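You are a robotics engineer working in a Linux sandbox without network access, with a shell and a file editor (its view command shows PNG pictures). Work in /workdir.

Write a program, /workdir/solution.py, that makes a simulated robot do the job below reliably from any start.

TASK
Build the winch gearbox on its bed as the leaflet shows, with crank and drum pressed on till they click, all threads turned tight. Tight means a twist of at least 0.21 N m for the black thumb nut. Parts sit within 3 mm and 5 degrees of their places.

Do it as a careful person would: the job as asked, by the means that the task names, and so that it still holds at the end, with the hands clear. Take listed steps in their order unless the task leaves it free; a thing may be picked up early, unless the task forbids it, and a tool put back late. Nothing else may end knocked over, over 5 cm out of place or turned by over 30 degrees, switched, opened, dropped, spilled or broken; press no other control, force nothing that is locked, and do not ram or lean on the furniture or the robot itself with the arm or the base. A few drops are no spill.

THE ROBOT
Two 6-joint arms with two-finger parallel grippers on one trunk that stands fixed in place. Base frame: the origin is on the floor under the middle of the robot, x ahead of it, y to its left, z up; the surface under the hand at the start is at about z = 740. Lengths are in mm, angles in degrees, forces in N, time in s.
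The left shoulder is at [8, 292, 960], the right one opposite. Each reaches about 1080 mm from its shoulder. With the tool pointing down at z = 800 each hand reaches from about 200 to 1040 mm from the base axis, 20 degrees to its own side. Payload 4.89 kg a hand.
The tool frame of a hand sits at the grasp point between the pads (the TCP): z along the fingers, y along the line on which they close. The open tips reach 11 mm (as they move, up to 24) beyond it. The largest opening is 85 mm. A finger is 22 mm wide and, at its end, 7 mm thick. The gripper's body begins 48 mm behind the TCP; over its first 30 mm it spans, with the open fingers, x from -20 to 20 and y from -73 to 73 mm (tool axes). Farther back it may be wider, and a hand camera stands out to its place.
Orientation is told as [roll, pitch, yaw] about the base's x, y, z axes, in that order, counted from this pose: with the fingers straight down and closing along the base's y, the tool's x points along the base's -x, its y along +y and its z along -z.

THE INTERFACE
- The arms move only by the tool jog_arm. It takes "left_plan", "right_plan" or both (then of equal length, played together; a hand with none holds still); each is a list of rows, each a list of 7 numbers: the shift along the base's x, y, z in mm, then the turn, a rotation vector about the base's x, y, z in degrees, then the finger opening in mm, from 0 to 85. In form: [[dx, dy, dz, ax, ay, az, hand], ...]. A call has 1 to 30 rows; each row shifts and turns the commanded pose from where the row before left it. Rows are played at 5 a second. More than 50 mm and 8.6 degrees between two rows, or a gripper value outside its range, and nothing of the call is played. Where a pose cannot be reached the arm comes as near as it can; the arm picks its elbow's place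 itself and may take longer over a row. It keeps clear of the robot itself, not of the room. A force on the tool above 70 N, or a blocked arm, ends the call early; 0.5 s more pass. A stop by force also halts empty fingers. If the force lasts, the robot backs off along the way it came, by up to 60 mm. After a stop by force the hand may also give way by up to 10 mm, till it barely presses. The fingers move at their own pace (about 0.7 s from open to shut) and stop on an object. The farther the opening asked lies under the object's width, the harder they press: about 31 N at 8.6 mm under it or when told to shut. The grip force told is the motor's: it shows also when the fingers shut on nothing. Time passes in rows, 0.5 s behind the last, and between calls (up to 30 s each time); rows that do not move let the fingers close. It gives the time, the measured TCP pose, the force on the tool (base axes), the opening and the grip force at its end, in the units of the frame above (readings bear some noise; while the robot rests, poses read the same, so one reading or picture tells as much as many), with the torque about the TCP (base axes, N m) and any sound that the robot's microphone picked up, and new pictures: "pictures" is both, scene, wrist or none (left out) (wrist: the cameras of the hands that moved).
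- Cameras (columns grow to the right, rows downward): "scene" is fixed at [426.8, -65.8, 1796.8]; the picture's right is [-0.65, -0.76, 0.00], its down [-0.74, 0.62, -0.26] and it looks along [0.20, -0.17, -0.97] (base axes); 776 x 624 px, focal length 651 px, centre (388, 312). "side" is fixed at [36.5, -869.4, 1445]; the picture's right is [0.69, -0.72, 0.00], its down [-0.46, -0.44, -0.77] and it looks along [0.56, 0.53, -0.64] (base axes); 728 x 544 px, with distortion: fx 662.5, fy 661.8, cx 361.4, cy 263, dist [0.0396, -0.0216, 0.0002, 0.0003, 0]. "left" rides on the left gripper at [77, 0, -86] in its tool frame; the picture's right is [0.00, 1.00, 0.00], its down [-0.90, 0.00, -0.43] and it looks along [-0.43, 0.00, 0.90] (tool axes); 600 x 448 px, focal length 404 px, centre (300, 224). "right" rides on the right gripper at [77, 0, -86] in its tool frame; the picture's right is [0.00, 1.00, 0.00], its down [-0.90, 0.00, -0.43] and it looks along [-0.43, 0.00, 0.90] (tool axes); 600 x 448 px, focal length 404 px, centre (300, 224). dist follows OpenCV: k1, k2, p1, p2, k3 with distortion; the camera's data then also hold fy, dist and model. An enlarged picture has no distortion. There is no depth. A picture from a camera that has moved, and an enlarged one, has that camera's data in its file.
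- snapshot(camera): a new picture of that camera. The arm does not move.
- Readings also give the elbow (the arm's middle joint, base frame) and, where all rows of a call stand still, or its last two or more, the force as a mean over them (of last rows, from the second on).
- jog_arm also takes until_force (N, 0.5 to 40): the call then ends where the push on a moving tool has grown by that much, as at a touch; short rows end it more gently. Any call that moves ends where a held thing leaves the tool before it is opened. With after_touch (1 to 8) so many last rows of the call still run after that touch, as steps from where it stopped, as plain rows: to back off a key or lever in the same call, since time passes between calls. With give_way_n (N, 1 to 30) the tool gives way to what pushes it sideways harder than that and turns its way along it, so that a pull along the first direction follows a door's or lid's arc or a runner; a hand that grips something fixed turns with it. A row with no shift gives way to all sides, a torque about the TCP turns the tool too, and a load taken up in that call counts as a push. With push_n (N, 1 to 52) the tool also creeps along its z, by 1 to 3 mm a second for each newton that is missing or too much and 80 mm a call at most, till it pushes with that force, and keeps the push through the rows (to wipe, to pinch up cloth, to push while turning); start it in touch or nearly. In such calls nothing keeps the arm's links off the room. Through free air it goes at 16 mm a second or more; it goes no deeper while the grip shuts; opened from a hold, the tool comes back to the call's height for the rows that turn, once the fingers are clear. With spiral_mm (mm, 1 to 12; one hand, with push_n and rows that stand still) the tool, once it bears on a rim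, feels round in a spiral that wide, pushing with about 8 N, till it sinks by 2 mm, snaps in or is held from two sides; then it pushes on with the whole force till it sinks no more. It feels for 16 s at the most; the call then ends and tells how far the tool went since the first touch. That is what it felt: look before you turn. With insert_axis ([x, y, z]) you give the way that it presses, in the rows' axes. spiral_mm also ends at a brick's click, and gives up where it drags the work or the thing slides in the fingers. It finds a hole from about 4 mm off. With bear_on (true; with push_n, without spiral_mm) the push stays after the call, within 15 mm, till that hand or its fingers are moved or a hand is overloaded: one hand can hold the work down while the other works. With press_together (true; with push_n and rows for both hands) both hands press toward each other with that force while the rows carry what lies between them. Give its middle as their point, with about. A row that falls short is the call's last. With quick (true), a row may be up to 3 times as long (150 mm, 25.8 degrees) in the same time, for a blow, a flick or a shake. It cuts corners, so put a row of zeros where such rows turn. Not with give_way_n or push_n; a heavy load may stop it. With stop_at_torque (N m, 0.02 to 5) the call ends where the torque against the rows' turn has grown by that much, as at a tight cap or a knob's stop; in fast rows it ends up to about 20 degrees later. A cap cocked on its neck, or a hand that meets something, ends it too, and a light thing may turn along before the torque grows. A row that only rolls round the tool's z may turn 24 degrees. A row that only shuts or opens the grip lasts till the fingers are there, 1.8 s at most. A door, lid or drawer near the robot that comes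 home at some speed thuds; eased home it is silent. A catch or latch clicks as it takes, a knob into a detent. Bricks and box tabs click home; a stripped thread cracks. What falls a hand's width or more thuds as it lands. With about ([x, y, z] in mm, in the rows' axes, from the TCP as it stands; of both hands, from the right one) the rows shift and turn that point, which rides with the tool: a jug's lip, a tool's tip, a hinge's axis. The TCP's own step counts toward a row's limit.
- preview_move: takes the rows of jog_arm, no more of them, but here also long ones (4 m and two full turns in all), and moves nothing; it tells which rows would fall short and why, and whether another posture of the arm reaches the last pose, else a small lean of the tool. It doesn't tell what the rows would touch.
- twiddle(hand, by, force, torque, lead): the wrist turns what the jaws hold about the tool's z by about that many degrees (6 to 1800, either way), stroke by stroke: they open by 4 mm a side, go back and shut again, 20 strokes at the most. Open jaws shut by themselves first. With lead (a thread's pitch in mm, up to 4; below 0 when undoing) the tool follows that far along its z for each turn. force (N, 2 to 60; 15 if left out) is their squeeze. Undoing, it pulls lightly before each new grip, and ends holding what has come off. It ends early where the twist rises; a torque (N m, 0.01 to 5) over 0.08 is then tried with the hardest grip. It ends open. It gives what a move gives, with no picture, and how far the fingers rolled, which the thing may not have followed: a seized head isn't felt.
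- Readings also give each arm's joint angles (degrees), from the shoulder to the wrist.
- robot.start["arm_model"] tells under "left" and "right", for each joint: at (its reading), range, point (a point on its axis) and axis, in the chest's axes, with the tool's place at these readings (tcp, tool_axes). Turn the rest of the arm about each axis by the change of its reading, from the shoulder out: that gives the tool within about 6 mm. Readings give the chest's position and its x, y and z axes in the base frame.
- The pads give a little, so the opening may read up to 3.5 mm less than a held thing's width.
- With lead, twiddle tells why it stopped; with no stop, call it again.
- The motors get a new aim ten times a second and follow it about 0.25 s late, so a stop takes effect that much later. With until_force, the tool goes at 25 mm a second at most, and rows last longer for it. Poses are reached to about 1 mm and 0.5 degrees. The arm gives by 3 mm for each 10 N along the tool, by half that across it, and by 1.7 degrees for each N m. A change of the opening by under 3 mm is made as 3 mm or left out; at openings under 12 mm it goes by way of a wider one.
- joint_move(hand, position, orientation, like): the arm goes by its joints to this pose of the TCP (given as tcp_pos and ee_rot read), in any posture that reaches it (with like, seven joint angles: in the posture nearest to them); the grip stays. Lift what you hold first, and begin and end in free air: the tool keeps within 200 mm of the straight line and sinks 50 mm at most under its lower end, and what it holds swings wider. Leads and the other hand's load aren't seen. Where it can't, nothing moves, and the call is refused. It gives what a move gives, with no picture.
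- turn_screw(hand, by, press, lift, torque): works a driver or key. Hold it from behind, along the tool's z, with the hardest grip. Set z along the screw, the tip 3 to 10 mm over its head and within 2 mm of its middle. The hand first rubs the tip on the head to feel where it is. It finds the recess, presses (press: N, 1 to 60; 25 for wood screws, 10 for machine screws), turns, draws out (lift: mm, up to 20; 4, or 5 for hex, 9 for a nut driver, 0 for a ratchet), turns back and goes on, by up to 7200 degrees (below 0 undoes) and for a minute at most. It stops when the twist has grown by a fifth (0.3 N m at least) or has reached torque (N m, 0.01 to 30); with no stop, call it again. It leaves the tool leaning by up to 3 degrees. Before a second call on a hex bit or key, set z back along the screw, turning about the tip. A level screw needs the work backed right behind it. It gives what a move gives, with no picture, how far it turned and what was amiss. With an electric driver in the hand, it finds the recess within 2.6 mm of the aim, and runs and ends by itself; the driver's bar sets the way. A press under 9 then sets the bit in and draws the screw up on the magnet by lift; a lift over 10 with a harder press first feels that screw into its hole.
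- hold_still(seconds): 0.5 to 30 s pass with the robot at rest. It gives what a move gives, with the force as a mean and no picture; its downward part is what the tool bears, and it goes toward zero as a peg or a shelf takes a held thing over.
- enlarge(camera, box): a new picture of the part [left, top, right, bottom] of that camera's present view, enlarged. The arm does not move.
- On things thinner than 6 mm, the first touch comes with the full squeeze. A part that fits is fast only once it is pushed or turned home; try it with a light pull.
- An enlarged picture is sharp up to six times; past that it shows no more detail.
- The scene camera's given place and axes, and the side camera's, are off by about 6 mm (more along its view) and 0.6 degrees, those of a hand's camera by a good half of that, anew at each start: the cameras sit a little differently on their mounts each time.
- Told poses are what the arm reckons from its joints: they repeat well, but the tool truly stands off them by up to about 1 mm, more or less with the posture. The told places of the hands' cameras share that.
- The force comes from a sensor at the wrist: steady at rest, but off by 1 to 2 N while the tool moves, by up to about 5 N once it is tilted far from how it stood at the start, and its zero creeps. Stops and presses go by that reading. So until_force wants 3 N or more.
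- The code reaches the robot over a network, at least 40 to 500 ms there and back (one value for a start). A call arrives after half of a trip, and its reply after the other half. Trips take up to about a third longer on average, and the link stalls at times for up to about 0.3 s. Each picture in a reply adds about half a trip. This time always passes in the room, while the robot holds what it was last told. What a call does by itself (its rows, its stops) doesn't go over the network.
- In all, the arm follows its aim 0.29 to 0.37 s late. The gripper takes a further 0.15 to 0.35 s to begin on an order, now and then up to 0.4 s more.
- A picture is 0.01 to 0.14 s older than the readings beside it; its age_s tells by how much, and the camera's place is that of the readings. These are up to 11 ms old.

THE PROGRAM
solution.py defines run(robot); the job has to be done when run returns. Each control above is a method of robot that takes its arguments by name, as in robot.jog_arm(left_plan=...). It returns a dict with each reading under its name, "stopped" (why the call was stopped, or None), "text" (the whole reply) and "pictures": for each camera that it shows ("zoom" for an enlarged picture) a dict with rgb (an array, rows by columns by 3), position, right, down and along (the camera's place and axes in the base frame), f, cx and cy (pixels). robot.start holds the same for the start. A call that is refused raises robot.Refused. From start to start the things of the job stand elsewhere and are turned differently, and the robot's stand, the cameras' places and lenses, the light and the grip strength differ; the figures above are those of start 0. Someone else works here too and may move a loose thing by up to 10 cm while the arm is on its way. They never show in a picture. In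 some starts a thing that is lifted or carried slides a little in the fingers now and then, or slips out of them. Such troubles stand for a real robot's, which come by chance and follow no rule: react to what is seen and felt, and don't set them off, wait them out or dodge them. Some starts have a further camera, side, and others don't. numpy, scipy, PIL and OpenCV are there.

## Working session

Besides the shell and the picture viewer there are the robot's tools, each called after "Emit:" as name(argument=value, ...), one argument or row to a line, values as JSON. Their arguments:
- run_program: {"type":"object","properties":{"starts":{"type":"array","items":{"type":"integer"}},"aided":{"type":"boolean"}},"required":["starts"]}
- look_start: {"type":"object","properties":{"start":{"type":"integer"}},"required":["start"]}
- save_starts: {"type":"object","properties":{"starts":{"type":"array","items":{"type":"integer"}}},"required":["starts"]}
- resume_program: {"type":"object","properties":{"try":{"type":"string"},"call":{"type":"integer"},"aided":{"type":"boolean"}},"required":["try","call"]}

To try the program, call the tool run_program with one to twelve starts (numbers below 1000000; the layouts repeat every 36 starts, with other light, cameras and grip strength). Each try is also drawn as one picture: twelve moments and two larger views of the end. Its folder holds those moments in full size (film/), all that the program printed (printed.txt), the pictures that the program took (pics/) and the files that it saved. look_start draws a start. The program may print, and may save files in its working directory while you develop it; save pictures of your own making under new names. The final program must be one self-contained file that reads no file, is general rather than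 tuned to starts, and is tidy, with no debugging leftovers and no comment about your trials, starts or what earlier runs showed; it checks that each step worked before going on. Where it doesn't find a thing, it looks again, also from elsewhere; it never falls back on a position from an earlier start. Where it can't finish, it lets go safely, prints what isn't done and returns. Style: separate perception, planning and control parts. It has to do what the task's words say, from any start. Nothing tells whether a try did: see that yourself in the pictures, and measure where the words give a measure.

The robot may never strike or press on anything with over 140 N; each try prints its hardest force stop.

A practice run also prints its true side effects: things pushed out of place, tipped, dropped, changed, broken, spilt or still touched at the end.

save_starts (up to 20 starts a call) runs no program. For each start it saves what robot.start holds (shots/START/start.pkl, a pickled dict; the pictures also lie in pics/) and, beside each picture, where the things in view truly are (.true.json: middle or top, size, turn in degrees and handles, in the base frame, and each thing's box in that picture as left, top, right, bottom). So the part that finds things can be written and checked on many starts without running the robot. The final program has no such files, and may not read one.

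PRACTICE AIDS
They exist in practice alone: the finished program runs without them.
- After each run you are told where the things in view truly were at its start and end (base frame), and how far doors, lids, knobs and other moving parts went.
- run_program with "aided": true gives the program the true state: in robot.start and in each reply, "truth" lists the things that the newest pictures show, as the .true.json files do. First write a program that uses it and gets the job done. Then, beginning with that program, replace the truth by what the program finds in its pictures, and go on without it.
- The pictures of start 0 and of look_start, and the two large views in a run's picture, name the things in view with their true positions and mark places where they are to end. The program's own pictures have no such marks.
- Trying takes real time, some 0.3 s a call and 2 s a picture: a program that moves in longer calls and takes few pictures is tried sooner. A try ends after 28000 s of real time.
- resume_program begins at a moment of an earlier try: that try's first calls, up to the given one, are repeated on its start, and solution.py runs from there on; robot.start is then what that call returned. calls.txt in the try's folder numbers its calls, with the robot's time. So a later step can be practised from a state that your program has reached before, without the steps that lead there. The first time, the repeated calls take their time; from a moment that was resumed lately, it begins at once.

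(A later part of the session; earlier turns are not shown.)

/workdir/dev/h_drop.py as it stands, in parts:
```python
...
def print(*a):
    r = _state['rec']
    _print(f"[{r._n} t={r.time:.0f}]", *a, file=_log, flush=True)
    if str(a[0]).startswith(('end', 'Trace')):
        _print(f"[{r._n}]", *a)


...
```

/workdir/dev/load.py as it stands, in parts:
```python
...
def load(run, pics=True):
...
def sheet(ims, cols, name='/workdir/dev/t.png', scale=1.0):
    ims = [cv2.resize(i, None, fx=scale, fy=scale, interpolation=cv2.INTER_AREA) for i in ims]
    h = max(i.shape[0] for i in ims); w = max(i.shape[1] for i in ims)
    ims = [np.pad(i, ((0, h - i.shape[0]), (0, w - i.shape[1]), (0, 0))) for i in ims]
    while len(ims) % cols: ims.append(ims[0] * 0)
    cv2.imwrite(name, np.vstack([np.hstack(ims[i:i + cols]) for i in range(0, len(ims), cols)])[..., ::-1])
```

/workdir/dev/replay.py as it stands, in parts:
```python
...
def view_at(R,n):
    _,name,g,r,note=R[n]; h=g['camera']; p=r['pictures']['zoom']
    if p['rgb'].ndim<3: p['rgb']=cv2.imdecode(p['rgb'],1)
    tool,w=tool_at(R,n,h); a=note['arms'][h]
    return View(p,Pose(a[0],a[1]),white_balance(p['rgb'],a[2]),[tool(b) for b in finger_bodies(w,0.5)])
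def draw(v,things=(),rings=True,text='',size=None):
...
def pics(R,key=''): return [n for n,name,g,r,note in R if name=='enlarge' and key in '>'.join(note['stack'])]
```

Emit:
run_program(
  starts=[0,1,2,3,4,5,6,8,10,11,12,13],
  aided=true,
)

```text
start 0: the program ran to its end; ended at 1409 s after 460 calls; force stops 0; side effects: none; picture: runs/030_start0/film.png
truly, at the start (base frame, mm): steel axle middle [592.0, -49.0, 775.0], turned -119.0 degrees; steel axle middle [577.0, -75.0, 775.0], turned -119.0 degrees; steel axle middle [563.0, -102.0, 775.0], turned -119.0 degrees; steel axle middle [549.0, -128.0, 775.0], turned -119.0 degrees; short spacer middle [490.0, -681.0, 745.0], turned 144.0 degrees; long spacer middle [570.0, -562.0, 750.0], turned -104.0 degrees; crank pinion middle [823.0, -28.0, 767.0], turned -109.0 degrees; double gear middle [481.0, -205.0, 749.0], turned 157.0 degrees; double gear middle [773.0, -129.0, 749.0], turned -67.0 degrees; drum gear middle [743.0, -32.0, 757.0], turned -10.0 degrees; bearing bridge middle [768.0, -388.0, 756.0], turned -96.0 degrees; black thumb nut middle [501.0, -624.0, 747.0], turned -153.0 degrees; black thumb nut middle [692.0, -736.0, 747.0], turned -21.0 degrees; hand crank middle [518.0, -423.0, 760.0], turned 123.0 degrees; string drum middle [787.0, -590.0, 754.0], turned 1.0 degrees; red thumb nut middle [717.0, 210.0, 855.0], turned -90.0 degrees
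truly, at the end (base frame, mm): steel axle middle [632.0, -407.0, 782.0], turned -121.0 degrees; steel axle middle [632.0, -369.0, 782.0], turned -124.0 degrees; steel axle middle [632.0, -331.0, 782.0], turned -121.0 degrees; steel axle middle [632.0, -292.0, 782.0], turned -120.0 degrees; short spacer middle [632.0, -369.0, 775.0], turned 144.0 degrees; long spacer middle [633.0, -407.0, 780.0], turned -104.0 degrees; crank pinion middle [632.0, -292.0, 797.0], turned -111.0 degrees; double gear middle [632.0, -331.0, 779.0], turned 157.0 degrees; double gear middle [632.0, -369.0, 789.0], turned -67.0 degrees; drum gear middle [633.0, -407.0, 807.0], turned -12.0 degrees; bearing bridge middle [632.0, -350.0, 805.0], turned -90.0 degrees; black thumb nut middle [632.0, -242.0, 816.0], turned -177.0 degrees; black thumb nut middle [632.0, -458.0, 816.0], turned 30.0 degrees; hand crank middle [632.0, -302.0, 831.0], turned -91.0 degrees; string drum middle [633.0, -407.0, 825.0], turned -2.0 degrees; red thumb nut middle [717.0, 430.0, 855.0], turned -90.0 degrees
[460] end, 0 to do, cpu 74, t 1409

start 1: the program ran to its end; ended at 1246 s after 419 calls; force stops 0; side effects: none; picture: runs/030_start1/film.png
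truly, at the start (base frame, mm): steel axle middle [598.0, 32.0, 775.0], turned -82.0 degrees; steel axle middle [602.0, 2.0, 775.0], turned -82.0 degrees; steel axle middle [606.0, -27.0, 775.0], turned -82.0 degrees; steel axle middle [610.0, -57.0, 775.0], turned -82.0 degrees; short spacer middle [635.0, -524.0, 745.0], turned 129.0 degrees; long spacer middle [508.0, -379.0, 750.0], turned 139.0 degrees; crank pinion middle [720.0, -133.0, 767.0], turned 105.0 degrees; double gear middle [431.0, -40.0, 749.0], turned -68.0 degrees; double gear middle [529.0, -114.0, 749.0], turned 95.0 degrees; drum gear middle [760.0, -11.0, 757.0], turned -109.0 degrees; bearing bridge middle [792.0, -210.0, 756.0], turned -84.0 degrees; black thumb nut middle [737.0, -378.0, 747.0], turned 117.0 degrees; black thumb nut middle [535.0, -593.0, 747.0], turned 77.0 degrees; hand crank middle [546.0, -240.0, 760.0], turned -23.0 degrees; string drum middle [491.0, -498.0, 754.0], turned -101.0 degrees; axle block middle [604.0, -12.0, 751.0], turned -82.0 degrees
truly, at the end (base frame, mm): steel axle middle [632.0, -307.0, 782.0], turned -76.0 degrees; steel axle middle [632.0, -269.0, 782.0], turned -88.0 degrees; steel axle middle [632.0, -231.0, 782.0], turned -83.0 degrees; steel axle middle [632.0, -192.0, 782.0], turned -84.0 degrees; short spacer middle [632.0, -269.0, 775.0], turned 129.0 degrees; long spacer middle [632.0, -307.0, 780.0], turned 138.0 degrees; crank pinion middle [632.0, -192.0, 797.0], turned 125.0 degrees; double gear middle [632.0, -231.0, 779.0], turned -69.0 degrees; double gear middle [632.0, -269.0, 789.0], turned 95.0 degrees; drum gear middle [633.0, -307.0, 807.0], turned -110.0 degrees; bearing bridge middle [632.0, -249.0, 805.0], turned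 -90.0 degrees; black thumb nut middle [632.0, -358.0, 816.0], turned 78.0 degrees; black thumb nut middle [632.0, -142.0, 816.0], turned 53.0 degrees; hand crank middle [632.0, -202.0, 831.0], turned -91.0 degrees; string drum middle [633.0, -307.0, 825.0], turned -101.0 degrees; wheel guard middle [717.0, 420.0, 844.0], turned -90.0 degrees
[419] end, 0 to do, cpu 54, t 1246

start 2: the program ran to its end; ended at 1403 s after 468 calls; force stops 0; side effects: none; picture: runs/030_start2/film.png
truly, at the start (base frame, mm): steel axle middle [709.0, -19.0, 775.0], turned -113.0 degrees; steel axle middle [697.0, -47.0, 775.0], turned -113.0 degrees; steel axle middle [685.0, -74.0, 775.0], turned -113.0 degrees; steel axle middle [674.0, -102.0, 775.0], turned -113.0 degrees; short spacer middle [839.0, -474.0, 745.0], turned -69.0 degrees; long spacer middle [628.0, -558.0, 750.0], turned -40.0 degrees; crank pinion middle [854.0, 26.0, 767.0], turned 8.0 degrees; double gear middle [698.0, 74.0, 749.0], turned -71.0 degrees; double gear middle [695.0, -264.0, 749.0], turned 72.0 degrees; drum gear middle [1012.0, -56.0, 757.0], turned 128.0 degrees; bearing bridge middle [904.0, -248.0, 756.0], turned -82.0 degrees; black thumb nut middle [688.0, -186.0, 747.0], turned 5.0 degrees; black thumb nut middle [765.0, -488.0, 747.0], turned -139.0 degrees; hand crank middle [682.0, -352.0, 760.0], turned 133.0 degrees; string drum middle [813.0, -555.0, 754.0], turned -138.0 degrees; axle block middle [691.0, -60.0, 751.0], turned -113.0 degrees
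truly, at the end (base frame, mm): steel axle middle [782.0, -357.0, 782.0], turned -122.0 degrees; steel axle middle [782.0, -319.0, 782.0], turned -102.0 degrees; steel axle middle [782.0, -281.0, 782.0], turned -120.0 degrees; steel axle middle [783.0, -243.0, 782.0], turned -120.0 degrees; short spacer middle [782.0, -319.0, 775.0], turned -80.0 degrees; long spacer middle [783.0, -357.0, 780.0], turned -37.0 degrees; crank pinion middle [783.0, -243.0, 797.0], turned -15.0 degrees; double gear middle [782.0, -318.0, 789.0], turned -71.0 degrees; double gear middle [782.0, -281.0, 779.0], turned 87.0 degrees; drum gear middle [783.0, -357.0, 807.0], turned 135.0 degrees; bearing bridge middle [782.0, -300.0, 805.0], turned -90.0 degrees; black thumb nut middle [782.0, -192.0, 816.0], turned -1.0 degrees; black thumb nut middle [782.0, -408.0, 816.0], turned -159.0 degrees; hand crank middle [783.0, -253.0, 831.0], turned -90.0 degrees; string drum middle [783.0, -357.0, 825.0], turned -133.0 degrees
[468] end, 0 to do, cpu 129, t 1403

start 3: the program ran to its end; ended at 1574 s after 470 calls; force stops 0; side effects: none; picture: runs/030_start3/film.png
truly, at the start (base frame, mm): steel axle middle [492.0, 18.0, 775.0], turned -88.0 degrees; steel axle middle [493.0, -12.0, 775.0], turned -88.0 degrees; steel axle middle [493.0, -42.0, 775.0], turned -88.0 degrees; steel axle middle [494.0, -72.0, 775.0], turned -88.0 degrees; short spacer middle [592.0, -622.0, 745.0], turned -163.0 degrees; long spacer middle [685.0, -399.0, 750.0], turned 100.0 degrees; crank pinion middle [307.0, -28.0, 767.0], turned 54.0 degrees; double gear middle [583.0, -48.0, 749.0], turned -6.0 degrees; double gear middle [607.0, 51.0, 749.0], turned -72.0 degrees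; drum gear middle [706.0, 35.0, 757.0], turned -23.0 degrees; bearing bridge middle [651.0, -248.0, 756.0], turned -87.0 degrees; black thumb nut middle [398.0, -297.0, 747.0], turned 1.0 degrees; black thumb nut middle [412.0, -235.0, 747.0], turned 24.0 degrees; hand crank middle [592.0, -302.0, 760.0], turned -99.0 degrees; string drum middle [533.0, -503.0, 754.0], turned 141.0 degrees; red thumb nut middle [617.0, 310.0, 855.0], turned -90.0 degrees
truly, at the end (base frame, mm): steel axle middle [532.0, -307.0, 782.0], turned -90.0 degrees; steel axle middle [532.0, -269.0, 782.0], turned -89.0 degrees; steel axle middle [532.0, -231.0, 782.0], turned -91.0 degrees; steel axle middle [532.0, -193.0, 782.0], turned -92.0 degrees; short spacer middle [532.0, -269.0, 775.0], turned -145.0 degrees; long spacer middle [532.0, -307.0, 780.0], turned 125.0 degrees; crank pinion middle [532.0, -193.0, 797.0], turned 63.0 degrees; double gear middle [532.0, -231.0, 779.0], turned 14.0 degrees; double gear middle [532.0, -269.0, 789.0], turned -72.0 degrees; drum gear middle [532.0, -307.0, 807.0], turned -97.0 degrees; bearing bridge middle [532.0, -250.0, 805.0], turned -90.0 degrees; black thumb nut middle [532.0, -142.0, 816.0], turned -21.0 degrees; black thumb nut middle [532.0, -358.0, 816.0], turned 5.0 degrees; hand crank middle [532.0, -203.0, 831.0], turned -89.0 degrees; string drum middle [532.0, -307.0, 825.0], turned 141.0 degrees; red thumb nut middle [617.0, 530.0, 855.0], turned -90.0 degrees
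[470] end, 0 to do, cpu 56, t 1574

start 4: the program ran to its end; ended at 1566 s after 457 calls; force stops 0; side effects: none; picture: runs/030_start4/film.png
truly, at the start (base frame, mm): steel axle middle [690.0, -149.0, 775.0], turned -115.0 degrees; steel axle middle [678.0, -177.0, 775.0], turned -115.0 degrees; steel axle middle [665.0, -204.0, 775.0], turned -115.0 degrees; steel axle middle [653.0, -231.0, 775.0], turned -115.0 degrees; short spacer middle [862.0, -209.0, 745.0], turned -38.0 degrees; long spacer middle [698.0, -395.0, 750.0], turned -92.0 degrees; crank pinion middle [783.0, -178.0, 767.0], turned 46.0 degrees; double gear middle [712.0, -52.0, 749.0], turned 155.0 degrees; double gear middle [683.0, -300.0, 749.0], turned 6.0 degrees; drum gear middle [853.0, -68.0, 757.0], turned -79.0 degrees; bearing bridge middle [916.0, -375.0, 756.0], turned -88.0 degrees; black thumb nut middle [644.0, -376.0, 747.0], turned 158.0 degrees; black thumb nut middle [812.0, -585.0, 747.0], turned -122.0 degrees; hand crank middle [661.0, -515.0, 760.0], turned 127.0 degrees; string drum middle [805.0, -717.0, 754.0], turned -130.0 degrees; axle block middle [671.0, -190.0, 751.0], turned -115.0 degrees
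truly, at the end (base frame, mm): steel axle middle [782.0, -407.0, 782.0], turned -123.0 degrees; steel axle middle [782.0, -369.0, 782.0], turned -101.0 degrees; steel axle middle [782.0, -331.0, 782.0], turned -123.0 degrees; steel axle middle [782.0, -292.0, 782.0], turned -124.0 degrees; short spacer middle [782.0, -369.0, 775.0], turned -37.0 degrees; long spacer middle [782.0, -407.0, 780.0], turned -90.0 degrees; crank pinion middle [783.0, -292.0, 797.0], turned 66.0 degrees; double gear middle [782.0, -369.0, 789.0], turned 161.0 degrees; double gear middle [782.0, -331.0, 779.0], turned -10.0 degrees; drum gear middle [782.0, -407.0, 807.0], turned -87.0 degrees; bearing bridge middle [782.0, -350.0, 805.0], turned -90.0 degrees; black thumb nut middle [782.0, -242.0, 816.0], turned 130.0 degrees; black thumb nut middle [782.0, -458.0, 816.0], turned -143.0 degrees; hand crank middle [783.0, -302.0, 831.0], turned -89.0 degrees; string drum middle [782.0, -407.0, 825.0], turned -131.0 degrees
[457] end, 0 to do, cpu 105, t 1565

start 5: the program ran to its end; ended at 2050 s after 707 calls; force stops 0; side effects: none; picture: runs/030_start5/film.png
truly, at the start (base frame, mm): steel axle middle [852.0, 30.0, 775.0], turned -90.0 degrees; steel axle middle [852.0, 0.0, 775.0], turned -90.0 degrees; steel axle middle [852.0, -30.0, 775.0], turned -90.0 degrees; steel axle middle [852.0, -60.0, 775.0], turned -90.0 degrees; short spacer middle [956.0, -589.0, 745.0], turned 46.0 degrees; long spacer middle [762.0, -149.0, 750.0], turned -158.0 degrees; crank pinion middle [799.0, 150.0, 767.0], turned 9.0 degrees; double gear middle [784.0, 39.0, 749.0], turned 89.0 degrees; double gear middle [982.0, -32.0, 749.0], turned 95.0 degrees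; drum gear middle [762.0, -76.0, 757.0], turned -132.0 degrees; bearing bridge middle [1000.0, -238.0, 756.0], turned -96.0 degrees; black thumb nut middle [962.0, -647.0, 747.0], turned -155.0 degrees; black thumb nut middle [799.0, -429.0, 747.0], turned 57.0 degrees; hand crank middle [820.0, -279.0, 760.0], turned 17.0 degrees; string drum middle [892.0, -502.0, 754.0], turned 75.0 degrees
truly, at the end (base frame, mm): steel axle middle [882.0, -307.0, 782.0], turned -79.0 degrees; steel axle middle [882.0, -269.0, 782.0], turned -90.0 degrees; steel axle middle [882.0, -231.0, 782.0], turned 26.0 degrees; steel axle middle [882.0, -192.0, 782.0], turned -88.0 degrees; short spacer middle [882.0, -269.0, 775.0], turned 124.0 degrees; long spacer middle [882.0, -307.0, 780.0], turned -155.0 degrees; crank pinion middle [882.0, -192.0, 797.0], turned 23.0 degrees; double gear middle [882.0, -231.0, 779.0], turned 90.0 degrees; double gear middle [882.0, -268.0, 789.0], turned 144.0 degrees; drum gear middle [882.0, -307.0, 807.0], turned -152.0 degrees; bearing bridge middle [882.0, -249.0, 805.0], turned -90.0 degrees; black thumb nut middle [882.0, -358.0, 816.0], turned -177.0 degrees; black thumb nut middle [882.0, -142.0, 816.0], turned 34.0 degrees; hand crank middle [882.0, -202.0, 831.0], turned -90.0 degrees; string drum middle [882.0, -307.0, 825.0], turned 52.0 degrees
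[707] end, 0 to do, cpu 91, t 2050

start 6: the program ran to its end; ended at 1666 s after 529 calls; force stops 0; side effects: none; picture: runs/030_start6/film.png
truly, at the start (base frame, mm): steel axle middle [574.0, 58.0, 775.0], turned -117.0 degrees; steel axle middle [560.0, 32.0, 775.0], turned -117.0 degrees; steel axle middle [547.0, 5.0, 775.0], turned -117.0 degrees; steel axle middle [533.0, -22.0, 775.0], turned -117.0 degrees; short spacer middle [497.0, -546.0, 745.0], turned -10.0 degrees; long spacer middle [702.0, -363.0, 750.0], turned -15.0 degrees; crank pinion middle [445.0, -13.0, 767.0], turned -142.0 degrees; double gear middle [342.0, -38.0, 749.0], turned 176.0 degrees; double gear middle [405.0, -280.0, 749.0], turned 76.0 degrees; drum gear middle [779.0, 26.0, 757.0], turned -28.0 degrees; bearing bridge middle [630.0, -318.0, 756.0], turned -100.0 degrees; black thumb nut middle [646.0, -528.0, 747.0], turned 34.0 degrees; black thumb nut middle [677.0, -599.0, 747.0], turned 82.0 degrees; hand crank middle [419.0, -609.0, 760.0], turned -27.0 degrees; string drum middle [303.0, -350.0, 754.0], turned 153.0 degrees; gearbox leaflet middle [861.0, -317.0, 873.0], turned -92.0 degrees
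truly, at the end (base frame, mm): steel axle middle [533.0, -307.0, 782.0], turned -124.0 degrees; steel axle middle [533.0, -269.0, 782.0], turned -122.0 degrees; steel axle middle [532.0, -231.0, 782.0], turned -123.0 degrees; steel axle middle [532.0, -193.0, 782.0], turned -124.0 degrees; short spacer middle [532.0, -269.0, 775.0], turned -10.0 degrees; long spacer middle [532.0, -307.0, 780.0], turned -16.0 degrees; crank pinion middle [533.0, -193.0, 797.0], turned -119.0 degrees; double gear middle [533.0, -269.0, 789.0], turned 176.0 degrees; double gear middle [532.0, -231.0, 779.0], turned 70.0 degrees; drum gear middle [533.0, -308.0, 807.0], turned -28.0 degrees; bearing bridge middle [533.0, -250.0, 805.0], turned -90.0 degrees; black thumb nut middle [532.0, -142.0, 816.0], turned 168.0 degrees; black thumb nut middle [532.0, -358.0, 816.0], turned 67.0 degrees; hand crank middle [533.0, -203.0, 831.0], turned -89.0 degrees; string drum middle [533.0, -308.0, 825.0], turned 152.0 degrees; wheel guard middle [617.0, 420.0, 844.0], turned -90.0 degrees
[529] end, 0 to do, cpu 175, t 1666

start 8: the program ran to its end; ended at 1240 s after 473 calls; force stops 0; side effects: none; picture: runs/030_start8/film.png
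truly, at the start (base frame, mm): steel axle middle [734.0, -9.0, 775.0], turned -84.0 degrees; steel axle middle [737.0, -39.0, 775.0], turned -84.0 degrees; steel axle middle [740.0, -68.0, 775.0], turned -84.0 degrees; steel axle middle [744.0, -98.0, 775.0], turned -84.0 degrees; short spacer middle [808.0, -485.0, 745.0], turned -125.0 degrees; long spacer middle [738.0, -575.0, 750.0], turned -135.0 degrees; crank pinion middle [825.0, -65.0, 767.0], turned 138.0 degrees; double gear middle [944.0, -9.0, 749.0], turned 116.0 degrees; double gear middle [1015.0, 98.0, 749.0], turned 88.0 degrees; drum gear middle [661.0, 30.0, 757.0], turned 24.0 degrees; bearing bridge middle [974.0, -193.0, 756.0], turned -86.0 degrees; black thumb nut middle [673.0, -145.0, 747.0], turned 131.0 degrees; black thumb nut middle [681.0, -358.0, 747.0], turned -61.0 degrees; hand crank middle [736.0, -352.0, 760.0], turned 88.0 degrees; string drum middle [959.0, -448.0, 754.0], turned 31.0 degrees; axle block middle [739.0, -54.0, 751.0], turned -84.0 degrees
truly, at the end (base frame, mm): steel axle middle [832.0, -307.0, 782.0], turned -74.0 degrees; steel axle middle [832.0, -269.0, 782.0], turned -89.0 degrees; steel axle middle [832.0, -231.0, 782.0], turned -99.0 degrees; steel axle middle [832.0, -192.0, 782.0], turned -92.0 degrees; short spacer middle [832.0, -268.0, 775.0], turned -124.0 degrees; long spacer middle [832.0, -306.0, 780.0], turned -135.0 degrees; crank pinion middle [832.0, -192.0, 797.0], turned 170.0 degrees; double gear middle [832.0, -230.0, 779.0], turned 161.0 degrees; double gear middle [832.0, -268.0, 789.0], turned 75.0 degrees; drum gear middle [833.0, -307.0, 807.0], turned 26.0 degrees; bearing bridge middle [832.0, -250.0, 805.0], turned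 -90.0 degrees; black thumb nut middle [832.0, -142.0, 816.0], turned -168.0 degrees; black thumb nut middle [827.0, -332.0, 767.0], turned 177.0 degrees; hand crank middle [736.0, -352.0, 760.0], turned 88.0 degrees; string drum middle [959.0, -448.0, 754.0], turned 31.0 degrees
[473] end, 3 to do, cpu 45, t 1240

start 10: the program ran to its end; ended at 2109 s after 683 calls; force stops 0; side effects: none; picture: runs/030_start10/film.png
truly, at the start (base frame, mm): steel axle middle [855.0, 19.0, 775.0], turned -92.0 degrees; steel axle middle [854.0, -11.0, 775.0], turned -92.0 degrees; steel axle middle [853.0, -41.0, 775.0], turned -92.0 degrees; steel axle middle [853.0, -71.0, 775.0], turned -92.0 degrees; short spacer middle [986.0, -393.0, 745.0], turned 55.0 degrees; long spacer middle [733.0, -336.0, 750.0], turned -136.0 degrees; crank pinion middle [781.0, -105.0, 767.0], turned -24.0 degrees; double gear middle [686.0, -180.0, 749.0], turned 164.0 degrees; double gear middle [1010.0, 76.0, 749.0], turned 129.0 degrees; drum gear middle [973.0, -31.0, 757.0], turned 138.0 degrees; bearing bridge middle [994.0, -222.0, 756.0], turned -77.0 degrees; black thumb nut middle [773.0, -263.0, 747.0], turned 171.0 degrees; black thumb nut middle [938.0, -560.0, 747.0], turned 164.0 degrees; hand crank middle [765.0, -544.0, 760.0], turned 120.0 degrees; string drum middle [944.0, -486.0, 754.0], turned -18.0 degrees; axle block middle [854.0, -26.0, 751.0], turned -92.0 degrees
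truly, at the end (base frame, mm): steel axle middle [882.0, -307.0, 782.0], turned 73.0 degrees; steel axle middle [882.0, -269.0, 782.0], turned -96.0 degrees; steel axle middle [882.0, -231.0, 782.0], turned 99.0 degrees; steel axle middle [882.0, -192.0, 782.0], turned -156.0 degrees; short spacer middle [882.0, -269.0, 775.0], turned 55.0 degrees; long spacer middle [882.0, -307.0, 780.0], turned -127.0 degrees; crank pinion middle [882.0, -193.0, 798.0], turned -23.0 degrees; double gear middle [882.0, -231.0, 779.0], turned 107.0 degrees; double gear middle [882.0, -269.0, 789.0], turned 140.0 degrees; drum gear middle [882.0, -307.0, 807.0], turned 8.0 degrees; bearing bridge middle [882.0, -250.0, 805.0], turned -90.0 degrees; black thumb nut middle [882.0, -142.0, 816.0], turned 140.0 degrees; black thumb nut middle [882.0, -358.0, 816.0], turned 145.0 degrees; hand crank middle [881.0, -203.0, 831.0], turned -97.0 degrees; string drum middle [882.0, -307.0, 825.0], turned -34.0 degrees
[683] end, 0 to do, cpu 112, t 2108

start 11: the program ran to its end; ended at 1678 s after 703 calls; force stops 0; side effects: none; picture: runs/030_start11/film.png
truly, at the start (base frame, mm): steel axle middle [792.0, -69.0, 775.0], turned -86.0 degrees; steel axle middle [794.0, -99.0, 775.0], turned -86.0 degrees; steel axle middle [796.0, -129.0, 775.0], turned -86.0 degrees; steel axle middle [798.0, -159.0, 775.0], turned -86.0 degrees; short spacer middle [893.0, -414.0, 745.0], turned -82.0 degrees; long spacer middle [816.0, -641.0, 750.0], turned 173.0 degrees; crank pinion middle [982.0, -125.0, 767.0], turned 122.0 degrees; double gear middle [691.0, -328.0, 749.0], turned -68.0 degrees; double gear middle [878.0, -147.0, 749.0], turned 131.0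 degrees; drum gear middle [867.0, -55.0, 757.0], turned -175.0 degrees; bearing bridge middle [954.0, -300.0, 756.0], turned -90.0 degrees; black thumb nut middle [705.0, -593.0, 747.0], turned -103.0 degrees; black thumb nut middle [930.0, -507.0, 747.0], turned 160.0 degrees; hand crank middle [878.0, -589.0, 760.0], turned -133.0 degrees; string drum middle [655.0, -524.0, 754.0], turned 23.0 degrees; red thumb nut middle [917.0, 210.0, 855.0], turned -90.0 degrees
truly, at the end (base frame, mm): 
[703] end, 11 to do, cpu 107, t 1677

start 12: the program ran to its end; ended at 2343 s after 740 calls; force stops 0; side effects: none; picture: runs/030_start12/film.png
truly, at the start (base frame, mm): steel axle middle [840.0, 77.0, 775.0], turned -97.0 degrees; steel axle middle [836.0, 47.0, 775.0], turned -97.0 degrees; steel axle middle [833.0, 17.0, 775.0], turned -97.0 degrees; steel axle middle [829.0, -13.0, 775.0], turned -97.0 degrees; short spacer middle [723.0, -461.0, 745.0], turned -110.0 degrees; long spacer middle [1038.0, -621.0, 750.0], turned 7.0 degrees; crank pinion middle [794.0, -83.0, 767.0], turned -131.0 degrees; double gear middle [909.0, -27.0, 749.0], turned 81.0 degrees; double gear middle [1042.0, -98.0, 749.0], turned -128.0 degrees; drum gear middle [675.0, -86.0, 757.0], turned -87.0 degrees; bearing bridge middle [1000.0, -298.0, 756.0], turned -94.0 degrees; black thumb nut middle [811.0, -254.0, 747.0], turned 14.0 degrees; black thumb nut middle [790.0, -352.0, 747.0], turned -165.0 degrees; hand crank middle [924.0, -554.0, 760.0], turned -81.0 degrees; string drum middle [775.0, -628.0, 754.0], turned -13.0 degrees; axle block middle [835.0, 32.0, 751.0], turned -97.0 degrees
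truly, at the end (base frame, mm): steel axle middle [882.0, -307.0, 782.0], turned -96.0 degrees; steel axle middle [882.0, -269.0, 782.0], turned -90.0 degrees; steel axle middle [882.0, -231.0, 782.0], turned -92.0 degrees; steel axle middle [882.0, -193.0, 782.0], turned -90.0 degrees; short spacer middle [882.0, -269.0, 775.0], turned -114.0 degrees; long spacer middle [882.0, -307.0, 780.0], turned 0.0 degrees; crank pinion middle [882.0, -193.0, 797.0], turned -99.0 degrees; double gear middle [882.0, -231.0, 779.0], turned 95.0 degrees; double gear middle [882.0, -269.0, 789.0], turned -127.0 degrees; drum gear middle [882.0, -307.0, 807.0], turned -90.0 degrees; bearing bridge middle [882.0, -249.0, 805.0], turned -90.0 degrees; black thumb nut middle [882.0, -358.0, 816.0], turned -31.0 degrees; black thumb nut middle [882.0, -142.0, 816.0], turned 172.0 degrees; hand crank middle [882.0, -203.0, 831.0], turned -90.0 degrees; string drum middle [882.0, -307.0, 825.0], turned 92.0 degrees
[740] end, 0 to do, cpu 144, t 2342

start 13: the program ran to its end; ended at 1251 s after 486 calls; force stops 0; side effects: none; picture: runs/030_start13/film.png
truly, at the start (base frame, mm): steel axle middle [500.0, 55.0, 775.0], turned -75.0 degrees; steel axle middle [508.0, 26.0, 775.0], turned -75.0 degrees; steel axle middle [516.0, -2.0, 775.0], turned -75.0 degrees; steel axle middle [523.0, -31.0, 775.0], turned -75.0 degrees; short spacer middle [505.0, -440.0, 745.0], turned 77.0 degrees; long spacer middle [601.0, -581.0, 750.0], turned -22.0 degrees; crank pinion middle [301.0, 5.0, 767.0], turned 13.0 degrees; double gear middle [648.0, 50.0, 749.0], turned 159.0 degrees; double gear middle [682.0, -47.0, 749.0], turned -36.0 degrees; drum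 gear middle [370.0, -144.0, 757.0], turned 100.0 degrees; bearing bridge middle [657.0, -253.0, 756.0], turned -91.0 degrees; black thumb nut middle [457.0, -296.0, 747.0], turned -14.0 degrees; black thumb nut middle [594.0, -290.0, 747.0], turned 36.0 degrees; hand crank middle [369.0, -252.0, 760.0], turned -17.0 degrees; string drum middle [583.0, -468.0, 754.0], turned -176.0 degrees; red thumb nut middle [617.0, 310.0, 855.0], turned -90.0 degrees
truly, at the end (base frame, mm): steel axle middle [532.0, -307.0, 782.0], turned -77.0 degrees; steel axle middle [533.0, -268.0, 782.0], turned -77.0 degrees; steel axle middle [532.0, -231.0, 782.0], turned -76.0 degrees; steel axle middle [532.0, -192.0, 782.0], turned -79.0 degrees; short spacer middle [533.0, -269.0, 775.0], turned 68.0 degrees; long spacer middle [532.0, -307.0, 780.0], turned -22.0 degrees; crank pinion middle [532.0, -192.0, 797.0], turned -35.0 degrees; double gear middle [533.0, -268.0, 789.0], turned 162.0 degrees; double gear middle [532.0, -231.0, 779.0], turned -118.0 degrees; drum gear middle [370.0, -144.0, 757.0], turned 100.0 degrees; bearing bridge middle [657.0, -253.0, 756.0], turned -91.0 degrees; black thumb nut middle [457.0, -296.0, 747.0], turned -14.0 degrees; black thumb nut middle [594.0, -290.0, 747.0], turned 36.0 degrees; hand crank middle [369.0, -252.0, 760.0], turned -17.0 degrees; string drum middle [608.0, -467.0, 754.0], turned -176.0 degrees; red thumb nut middle [617.0, 530.0, 855.0], turned -90.0 degrees
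[486] end, 6 to do, cpu 95, t 1251
```

```bash
cd /workdir; for s in 8 11 13; do echo "== $s"; tail -22 runs/030_start$s/log.txt | cut -c1-150; done; tail -8 runs/030_start10/log.txt | cut -c1-150; cd dev; python3 t_rec.py 030 2>&1 | grep -v "> DONEx1\|> notseat DONEx1"
```

```text
== 8
[68 t=147] done: axle 1
[74 t=161] axle 2: stopped in row 19 (right hand): the held thing left the tool; the commanded pose is now the measured one
[82 t=176] axle 2: it is not on its seat
[107 t=237] done: axle 2
[120 t=267] done: axle 3
[133 t=296] done: axle 4
[145 t=325] done: short spacer
[158 t=356] done: long spacer
[170 t=383] done: crank pinion
[185 t=420] done: first double gear
[209 t=484] done: second double gear
[222 t=515] done: drum gear
[234 t=541] done: bridge
[241 t=558] thumb nut 1: injected drop
[251 t=584] thumb nut 1: it is not on its seat
[306 t=868] done: thumb nut 1
[313 t=883] thumb nut 2: injected drop
[321 t=900] thumb nut 2: it is not on its seat
[472 t=1234] no thumb nut is found. Not done: thumb nut 2, drum, crank
[473 t=1240] end, 3 to do, cpu 45, t 1240
== 11
[63 t=138] axle 1: injected drop
[312 t=710] done: axle 1
[319 t=727] axle 2: injected drop
[426 t=984] axle 2: it is not on its seat
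[461 t=1084] axle 2: it is not on its seat
[521 t=1242] done: axle 2
[527 t=1260] axle 3: injected drop
[593 t=1436] done: axle 3
[601 t=1455] axle 4: injected drop
[611 t=1482] axle 4: it is not on its seat
[636 t=1549] done: axle 4
[638 t=1554] short spacer: it is no longer where it was seen
[702 t=1674] no short spacer is found. Not done: short spacer, long spacer, crank pinion, first double gear, second double gear, drum gear, bridge, th
[703 t=1677] end, 11 to do, cpu 107, t 1677
== 13
[136 t=337] done: long spacer
[143 t=357] crank pinion: injected drop
[168 t=417] done: crank pinion
[175 t=436] first double gear: injected drop
[183 t=452] first double gear: it is not on its seat
[230 t=580] done: first double gear
[237 t=596] second double gear: injected drop
[265 t=668] done: second double gear
[267 t=672] drum gear: it is no longer where it was seen
[285 t=725] drum gear: the fingers did not close on it
[299 t=759] drum gear: it is no longer where it was seen
[330 t=838] drum gear: it is no longer where it was seen
[348 t=892] drum gear: the fingers did not close on it
[362 t=928] drum gear: it is no longer where it was seen
[393 t=1003] drum gear: it is no longer where it was seen
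[407 t=1039] drum gear: it is no longer where it was seen
[422 t=1075] drum gear: it is no longer where it was seen
[453 t=1153] drum gear: it is no longer where it was seen
[471 t=1208] drum gear: the fingers did not close on it
[485 t=1246] drum gear: it is no longer where it was seen
[485 t=1246] gave up on the drum gear. Not done: drum gear, bridge, thumb nut 1, thumb nut 2, drum, crank
[486 t=1251] end, 6 to do, cpu 95, t 1251
[506 t=1604] done: thumb nut 2
[513 t=1622] drum: injected drop
[546 t=1733] drum: it does not go on to its seat
[581 t=1822] done: drum
[588 t=1845] crank: injected drop
[628 t=1966] crank: stopped in row 27 (right hand): the held thing left the tool; the commanded pose is now the measured one
[682 t=2104] done: crank
[683 t=2108] end, 0 to do, cpu 112, t 2108
== 030_start0
== 030_start1
== 030_start10
 374 drum gear    from[58, 0, 82] true([119, -137, 16], 128) est[([119, -138, 16], 126)] -> notseat stopped in row 9 (right hand): t DONEx1
 513 drum         from[192, -68, 18] true([246, 63, 14], 0) est[([247, 61, 14], 0)] -> stuck DONEx1
 588 crank        from[212, -105, 19] true([213, -130, 17], 39) est[([219, -119, 16], 35)] -> stopped in row 27 (right hand):  DONEx1
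== 030_start11
 319 axle         from[-42, -53, 23] true([-59, -83, 4], 90) est[([-60, -83, 4], 90)] -> notseatx2 DONEx1
== 030_start12
 282 bridge       from[0, 0, 98] true([6, 112, 13], 173) est[([4, 110, 16], 0)] -> notseat gonex8 DONEx1
== 030_start13
== 030_start2
 380 crank        from[-25, -77, 67] true([8, -58, 13], 151) est[([-4, -65, 15], 151)] -> gone DONEx1
== 030_start3
 178 crank pinion from[-71, -63, 58] true([-90, -108, 27], 0) est[([-91, -109, 27], 0)] -> empty DONEx1
== 030_start4
 301 crank        from[-55, -3, 95] true([-90, -103, 10], 90) est[([-80, -111, 12], 90)] -> notseat emptyx3 DONEx1
== 030_start5
== 030_start6
 225 thumb nut    from[-105, -8, 96] true([23, -59, 15], 90) est[([23, -57, 11], 32)] -> notseat empty DONEx1
== 030_start8
 313 thumb nut    from[103, -6, 94] true([83, -5, 28], 90) est[] -> notseat thumb nut 2, drum, crank end, 3 to do, cpu 45, t 1240x1
```

```bash
cd /workdir/dev; python3 - <<'EOF'
from replay import *
for run,ns,names in (('030_start13',(55,60,200,265,267,268,283,300),('drum gear','drum')),('030_start11',(55,60,300,600,636,637,639),('short spacer',))):
    R=load(run,False)
    for n in ns:
        note=R[n][4]
        print(run,n,note['stack'][-3:],[(k,t[0],t[3].round(0).tolist(),round(float(t[4][2,2]),2)) for k in('loose','missing') for t in note[k] if t[0] in names])
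    prev={}
    for n,name,g,r,note in R:
        for t in r.get('truth') or []:
            if t['name'] in ('drum gear','string drum','short spacer'):
                key=(tuple(t['centre']),t['tilt'])
                if t['name'] not in prev or np.linalg.norm(np.array(key[0])-prev[t['name']][0])>4: print('   ',n,t['name'],key,note.get('stack',[])[-4:]); prev[t['name']]=key
EOF
```

```text
030_start13 55 ['jog', 'call', 'jog_arm'] [('loose', 'drum', [368.0, -141.0, 740.0], 1.0), ('loose', 'drum gear', [591.0, -468.0, 740.0], 1.0)]
030_start13 60 ['jog', 'call', 'jog_arm'] [('loose', 'drum', [368.0, -141.0, 740.0], 1.0), ('loose', 'drum gear', [591.0, -468.0, 740.0], 1.0)]
030_start13 200 ['jog', 'call', 'jog_arm'] [('loose', 'drum', [367.0, -138.0, 740.0], 1.0), ('loose', 'drum gear', [591.0, -468.0, 740.0], 1.0)]
030_start13 265 ['height_on_pin', 'view', 'look'] [('loose', 'drum', [367.0, -138.0, 740.0], 1.0), ('loose', 'drum gear', [591.0, -468.0, 740.0], 1.0)]
030_start13 267 ['fit', 'pick', 'look'] [('loose', 'drum', [367.0, -138.0, 740.0], 1.0), ('missing', 'drum gear', [591.0, -468.0, 740.0], 1.0)]
030_start13 268 ['jog', 'call', 'jog_arm'] [('loose', 'drum', [367.0, -138.0, 740.0], 1.0), ('missing', 'drum gear', [591.0, -468.0, 740.0], 1.0)]
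030_start13 283 ['jog', 'call', 'jog_arm'] [('loose', 'drum', [367.0, -138.0, 740.0], 1.0), ('missing', 'drum gear', [584.0, -467.0, 760.0], -1.0)]
030_start13 300 ['jog', 'call', 'jog_arm'] [('loose', 'drum', [367.0, -138.0, 740.0], 1.0), ('missing', 'drum gear', [583.0, -467.0, 752.0], 1.0)]
    0 short spacer ((505.0, -440.0, 745.0), 0) []
    0 drum gear ((370.0, -144.0, 757.0), 0) []
    0 string drum ((583.0, -468.0, 754.0), 0) []
    117 short spacer ((532.0, -268.0, 831.0), 0) ['follow', 'jog', 'call', 'jog_arm']
    118 short spacer ((532.0, -268.0, 775.0), 0) ['feel', 'jog', 'call', 'jog_arm']
    314 string drum ((592.0, -468.0, 754.0), 0) ['drag', 'jog', 'call', 'jog_arm']
    377 string drum ((599.0, -467.0, 754.0), 0) ['drag', 'jog', 'call', 'jog_arm']
    437 string drum ((608.0, -468.0, 754.0), 0) ['drag', 'jog', 'call', 'jog_arm']
030_start11 55 ['jog', 'call', 'jog_arm'] [('loose', 'short spacer', [894.0, -414.0, 740.0], 1.0)]
030_start11 60 ['jog', 'call', 'jog_arm'] [('loose', 'short spacer', [894.0, -414.0, 740.0], 1.0)]
030_start11 300 ['jog', 'call', 'jog_arm'] [('loose', 'short spacer', [893.0, -413.0, 740.0], 1.0)]
030_start11 600 ['jog', 'call', 'jog_arm'] [('loose', 'short spacer', [893.0, -413.0, 740.0], 1.0)]
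030_start11 636 ['height_on_pin', 'view', 'look'] [('loose', 'short spacer', [893.0, -413.0, 740.0], 1.0)]
030_start11 637 ['jog', 'call', 'jog_arm'] [('loose', 'short spacer', [893.0, -413.0, 740.0], 1.0)]
030_start11 639 ['jog', 'call', 'jog_arm'] [('missing', 'short spacer', [893.0, -413.0, 740.0], 1.0)]
    0 short spacer ((893.0, -414.0, 745.0), 0) []
    0 drum gear ((867.0, -55.0, 757.0), 0) []
    0 string drum ((655.0, -524.0, 754.0), 0) []
    526 short spacer ((961.0, -397.0, 745.0), 0) ['follow', 'jog', 'call', 'jog_arm']
```

```bash
cd /workdir; python3 dev/show.py 030_start11 518 530 "spacer" | cut -c1-200; cd dev; python3 - <<'EOF'
from replay import *
R=load('030_start11',False)
for n in range(440,530):
    for t in R[n][3].get('truth') or []:
        if t['name']=='short spacer': print(n,t['centre'],end='; ')
print()
ns=[n for n in pics(R) if n>=636][:9]
ims=[draw(view_at(R,n),text=str(n),size=480) for n in ns]
sheet(ims,3)
EOF
```

```text
518 r release>back_off>jog_arm 7r[-53 -0 53 0 0 0]18  -> 758.3 -328.9 858.8 | -0 -45 1 w 17.6 F -2 1 2  
519 _seat>height_on_pin>look [([893.0, -414.0, 745.0], -82.0, 0), ([816.0, -641.0, 750.0], 173.0, 0)]
520 r view>send>travel>jog_arm 19r[66 -21 40 23 16 -110]85  -> 823.6 -349.7 898.6 | 0 -12 -110 w 85.2 F 0 1 -0  
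521 >height_on_pin>view>look [([893.0, -414.0, 745.0], -82.0, 0), ([816.0, -641.0, 750.0], 173.0, 0)]
522 r pick>send>travel>jog_arm 15r[52 -45 -68 56 -9 21]30  -> 874.8 -395.0 831.2 | -0 45 -88 w 30.0 F 0 2 2  
523 r pick>jog_arm 5r[-0 25 -25 0 -0 -0]30  -> 874.7 -370.6 805.7 | -0 45 -88 w 30.0 F 0 2 3  
524 r pick>feel>jog_arm 13r[-1 29 -28 0 -0 -0]30 until_=8.0 -> 873.4 -341.8 777.7 | -0 45 -88 w 30.0 F 0 2 3  
525 r pick>grip>jog_arm 1r[0 0 0 0 0 0]0  -> 873.3 -341.9 777.8 | 1 45 -88 w 8.1 F 0 2 3  
526 r ace>lower>travel>jog_arm 15r[-16 -6 90 -22 -5 22]20  -> 858.3 -348.4 867.3 | 0 23 -66 w 20.4 F 1 2 1  
527 r ace>lower>travel>jog_arm 1r[0 0 0 0 0 0]0  -> 858.3 -348.4 867.4 | 0 23 -66 w 0.0 F 1 2 1  
528 r let_go>grip>jog_arm 1r[0 0 0 0 0 0]18  -> 858.3 -348.4 867.4 | 0 23 -66 w 17.9 F 1 2 1  
529 r view>send>travel>jog_arm 13r[16 15 117 -10 -14 66]85  -> 873.4 -333.5 985.0 | 0 4 -0 w 85.2 F 0 1 -0  
530 plan>find>view>look [([961.0, -397.0, 745.0], -108.0, 0), ([816.0, -641.0, 750.0], 173.0, 0)]
440 [893.0, -414.0, 745.0]; 441 [893.0, -414.0, 745.0]; 442 [893.0, -414.0, 745.0]; 443 [893.0, -414.0, 745.0]; 444 [893.0, -414.0, 745.0]; 445 [893.0, -414.0, 745.0]; 446 [893.0, -414.0, 745.0]; 447 [893.0, -414.0, 745.0]; 448 [893.0, -414.0, 745.0]; 449 [893.0, -414.0, 745.0]; 450 [893.0, -414.0, 745.0]; 451 [893.0, -414.0, 745.0]; 452 [893.0, -414.0, 745.0]; 453 [893.0, -414.0, 745.0]; 454 [893.0, -414.0, 745.0]; 455 [893.0, -414.0, 745.0]; 456 [893.0, -414.0, 745.0]; 457 [893.0, -414.0, 745.0]; 458 [893.0, -414.0, 745.0]; 459 [893.0, -414.0, 745.0]; 460 [893.0, -414.0, 745.0]; 461 [893.0, -414.0, 745.0]; 462 [893.0, -414.0, 745.0]; 463 [893.0, -414.0, 745.0]; 464 [893.0, -414.0, 745.0]; 465 [893.0, -414.0, 745.0]; 466 [893.0, -414.0, 745.0]; 467 [893.0, -414.0, 745.0];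 468 [893.0, -414.0, 745.0]; 469 [893.0, -414.0, 745.0]; 470 [893.0, -414.0, 745.0]; 471 [893.0, -414.0, 745.0]; 472 [893.0, -414.0, 745.0]; 473 [893.0, -414.0, 745.0]; 474 [893.0, -414.0, 745.0]; 475 [893.0, -414.0, 745.0]; 476 [893.0, -414.0, 745.0]; 477 [893.0, -414.0, 745.0]; 478 [893.0, -414.0, 745.0]; 479 [893.0, -414.0, 745.0]; 480 [893.0, -414.0, 745.0]; 481 [893.0, -414.0, 745.0]; 482 [893.0, -414.0, 745.0]; 483 [893.0, -414.0, 745.0]; 484 [893.0, -414.0, 745.0]; 485 [893.0, -414.0, 745.0]; 486 [893.0, -414.0, 745.0]; 487 [893.0, -414.0, 745.0]; 488 [893.0, -414.0, 745.0]; 489 [893.0, -414.0, 745.0]; 490 [893.0, -414.0, 745.0]; 491 [893.0, -414.0, 745.0]; 492 [893.0, -414.0, 745.0]; 493 [893.0, -414.0, 745.0]; 494 [893.0, -414.0, 745.0]; 495 [893.0, -414.0, 745.0]; 496 [893.0, -414.0, 745.0]; 497 [893.0, -414.0, 745.0]; 498 [893.0, -414.0, 745.0]; 499 [893.0, -414.0, 745.0]; 500 [893.0, -414.0, 745.0]; 501 [893.0, -414.0, 745.0]; 502 [893.0, -414.0, 745.0]; 503 [893.0, -414.0, 745.0]; 504 [893.0, -414.0, 745.0]; 505 [893.0, -414.0, 745.0]; 506 [893.0, -414.0, 745.0]; 507 [893.0, -414.0, 745.0]; 508 [893.0, -414.0, 745.0]; 509 [893.0, -414.0, 745.0]; 510 [893.0, -414.0, 745.0]; 511 [893.0, -414.0, 745.0]; 512 [893.0, -414.0, 745.0]; 513 [893.0, -414.0, 745.0]; 514 [893.0, -414.0, 745.0]; 515 [893.0, -414.0, 745.0]; 516 [893.0, -414.0, 745.0]; 517 [893.0, -414.0, 745.0]; 518 [893.0, -414.0, 745.0]; 519 [893.0, -414.0, 745.0]; 520 [893.0, -414.0, 745.0]; 521 [893.0, -414.0, 745.0]; 522 [893.0, -414.0, 745.0]; 523 [893.0, -414.0, 745.0]; 524 [893.0, -414.0, 745.0]; 525 [893.0, -414.0, 745.0]; 526 [961.0, -397.0, 745.0]; 527 [961.0, -397.0, 745.0]; 528 [961.0, -397.0, 745.0]; 529 [961.0, -397.0, 745.0]; 
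```

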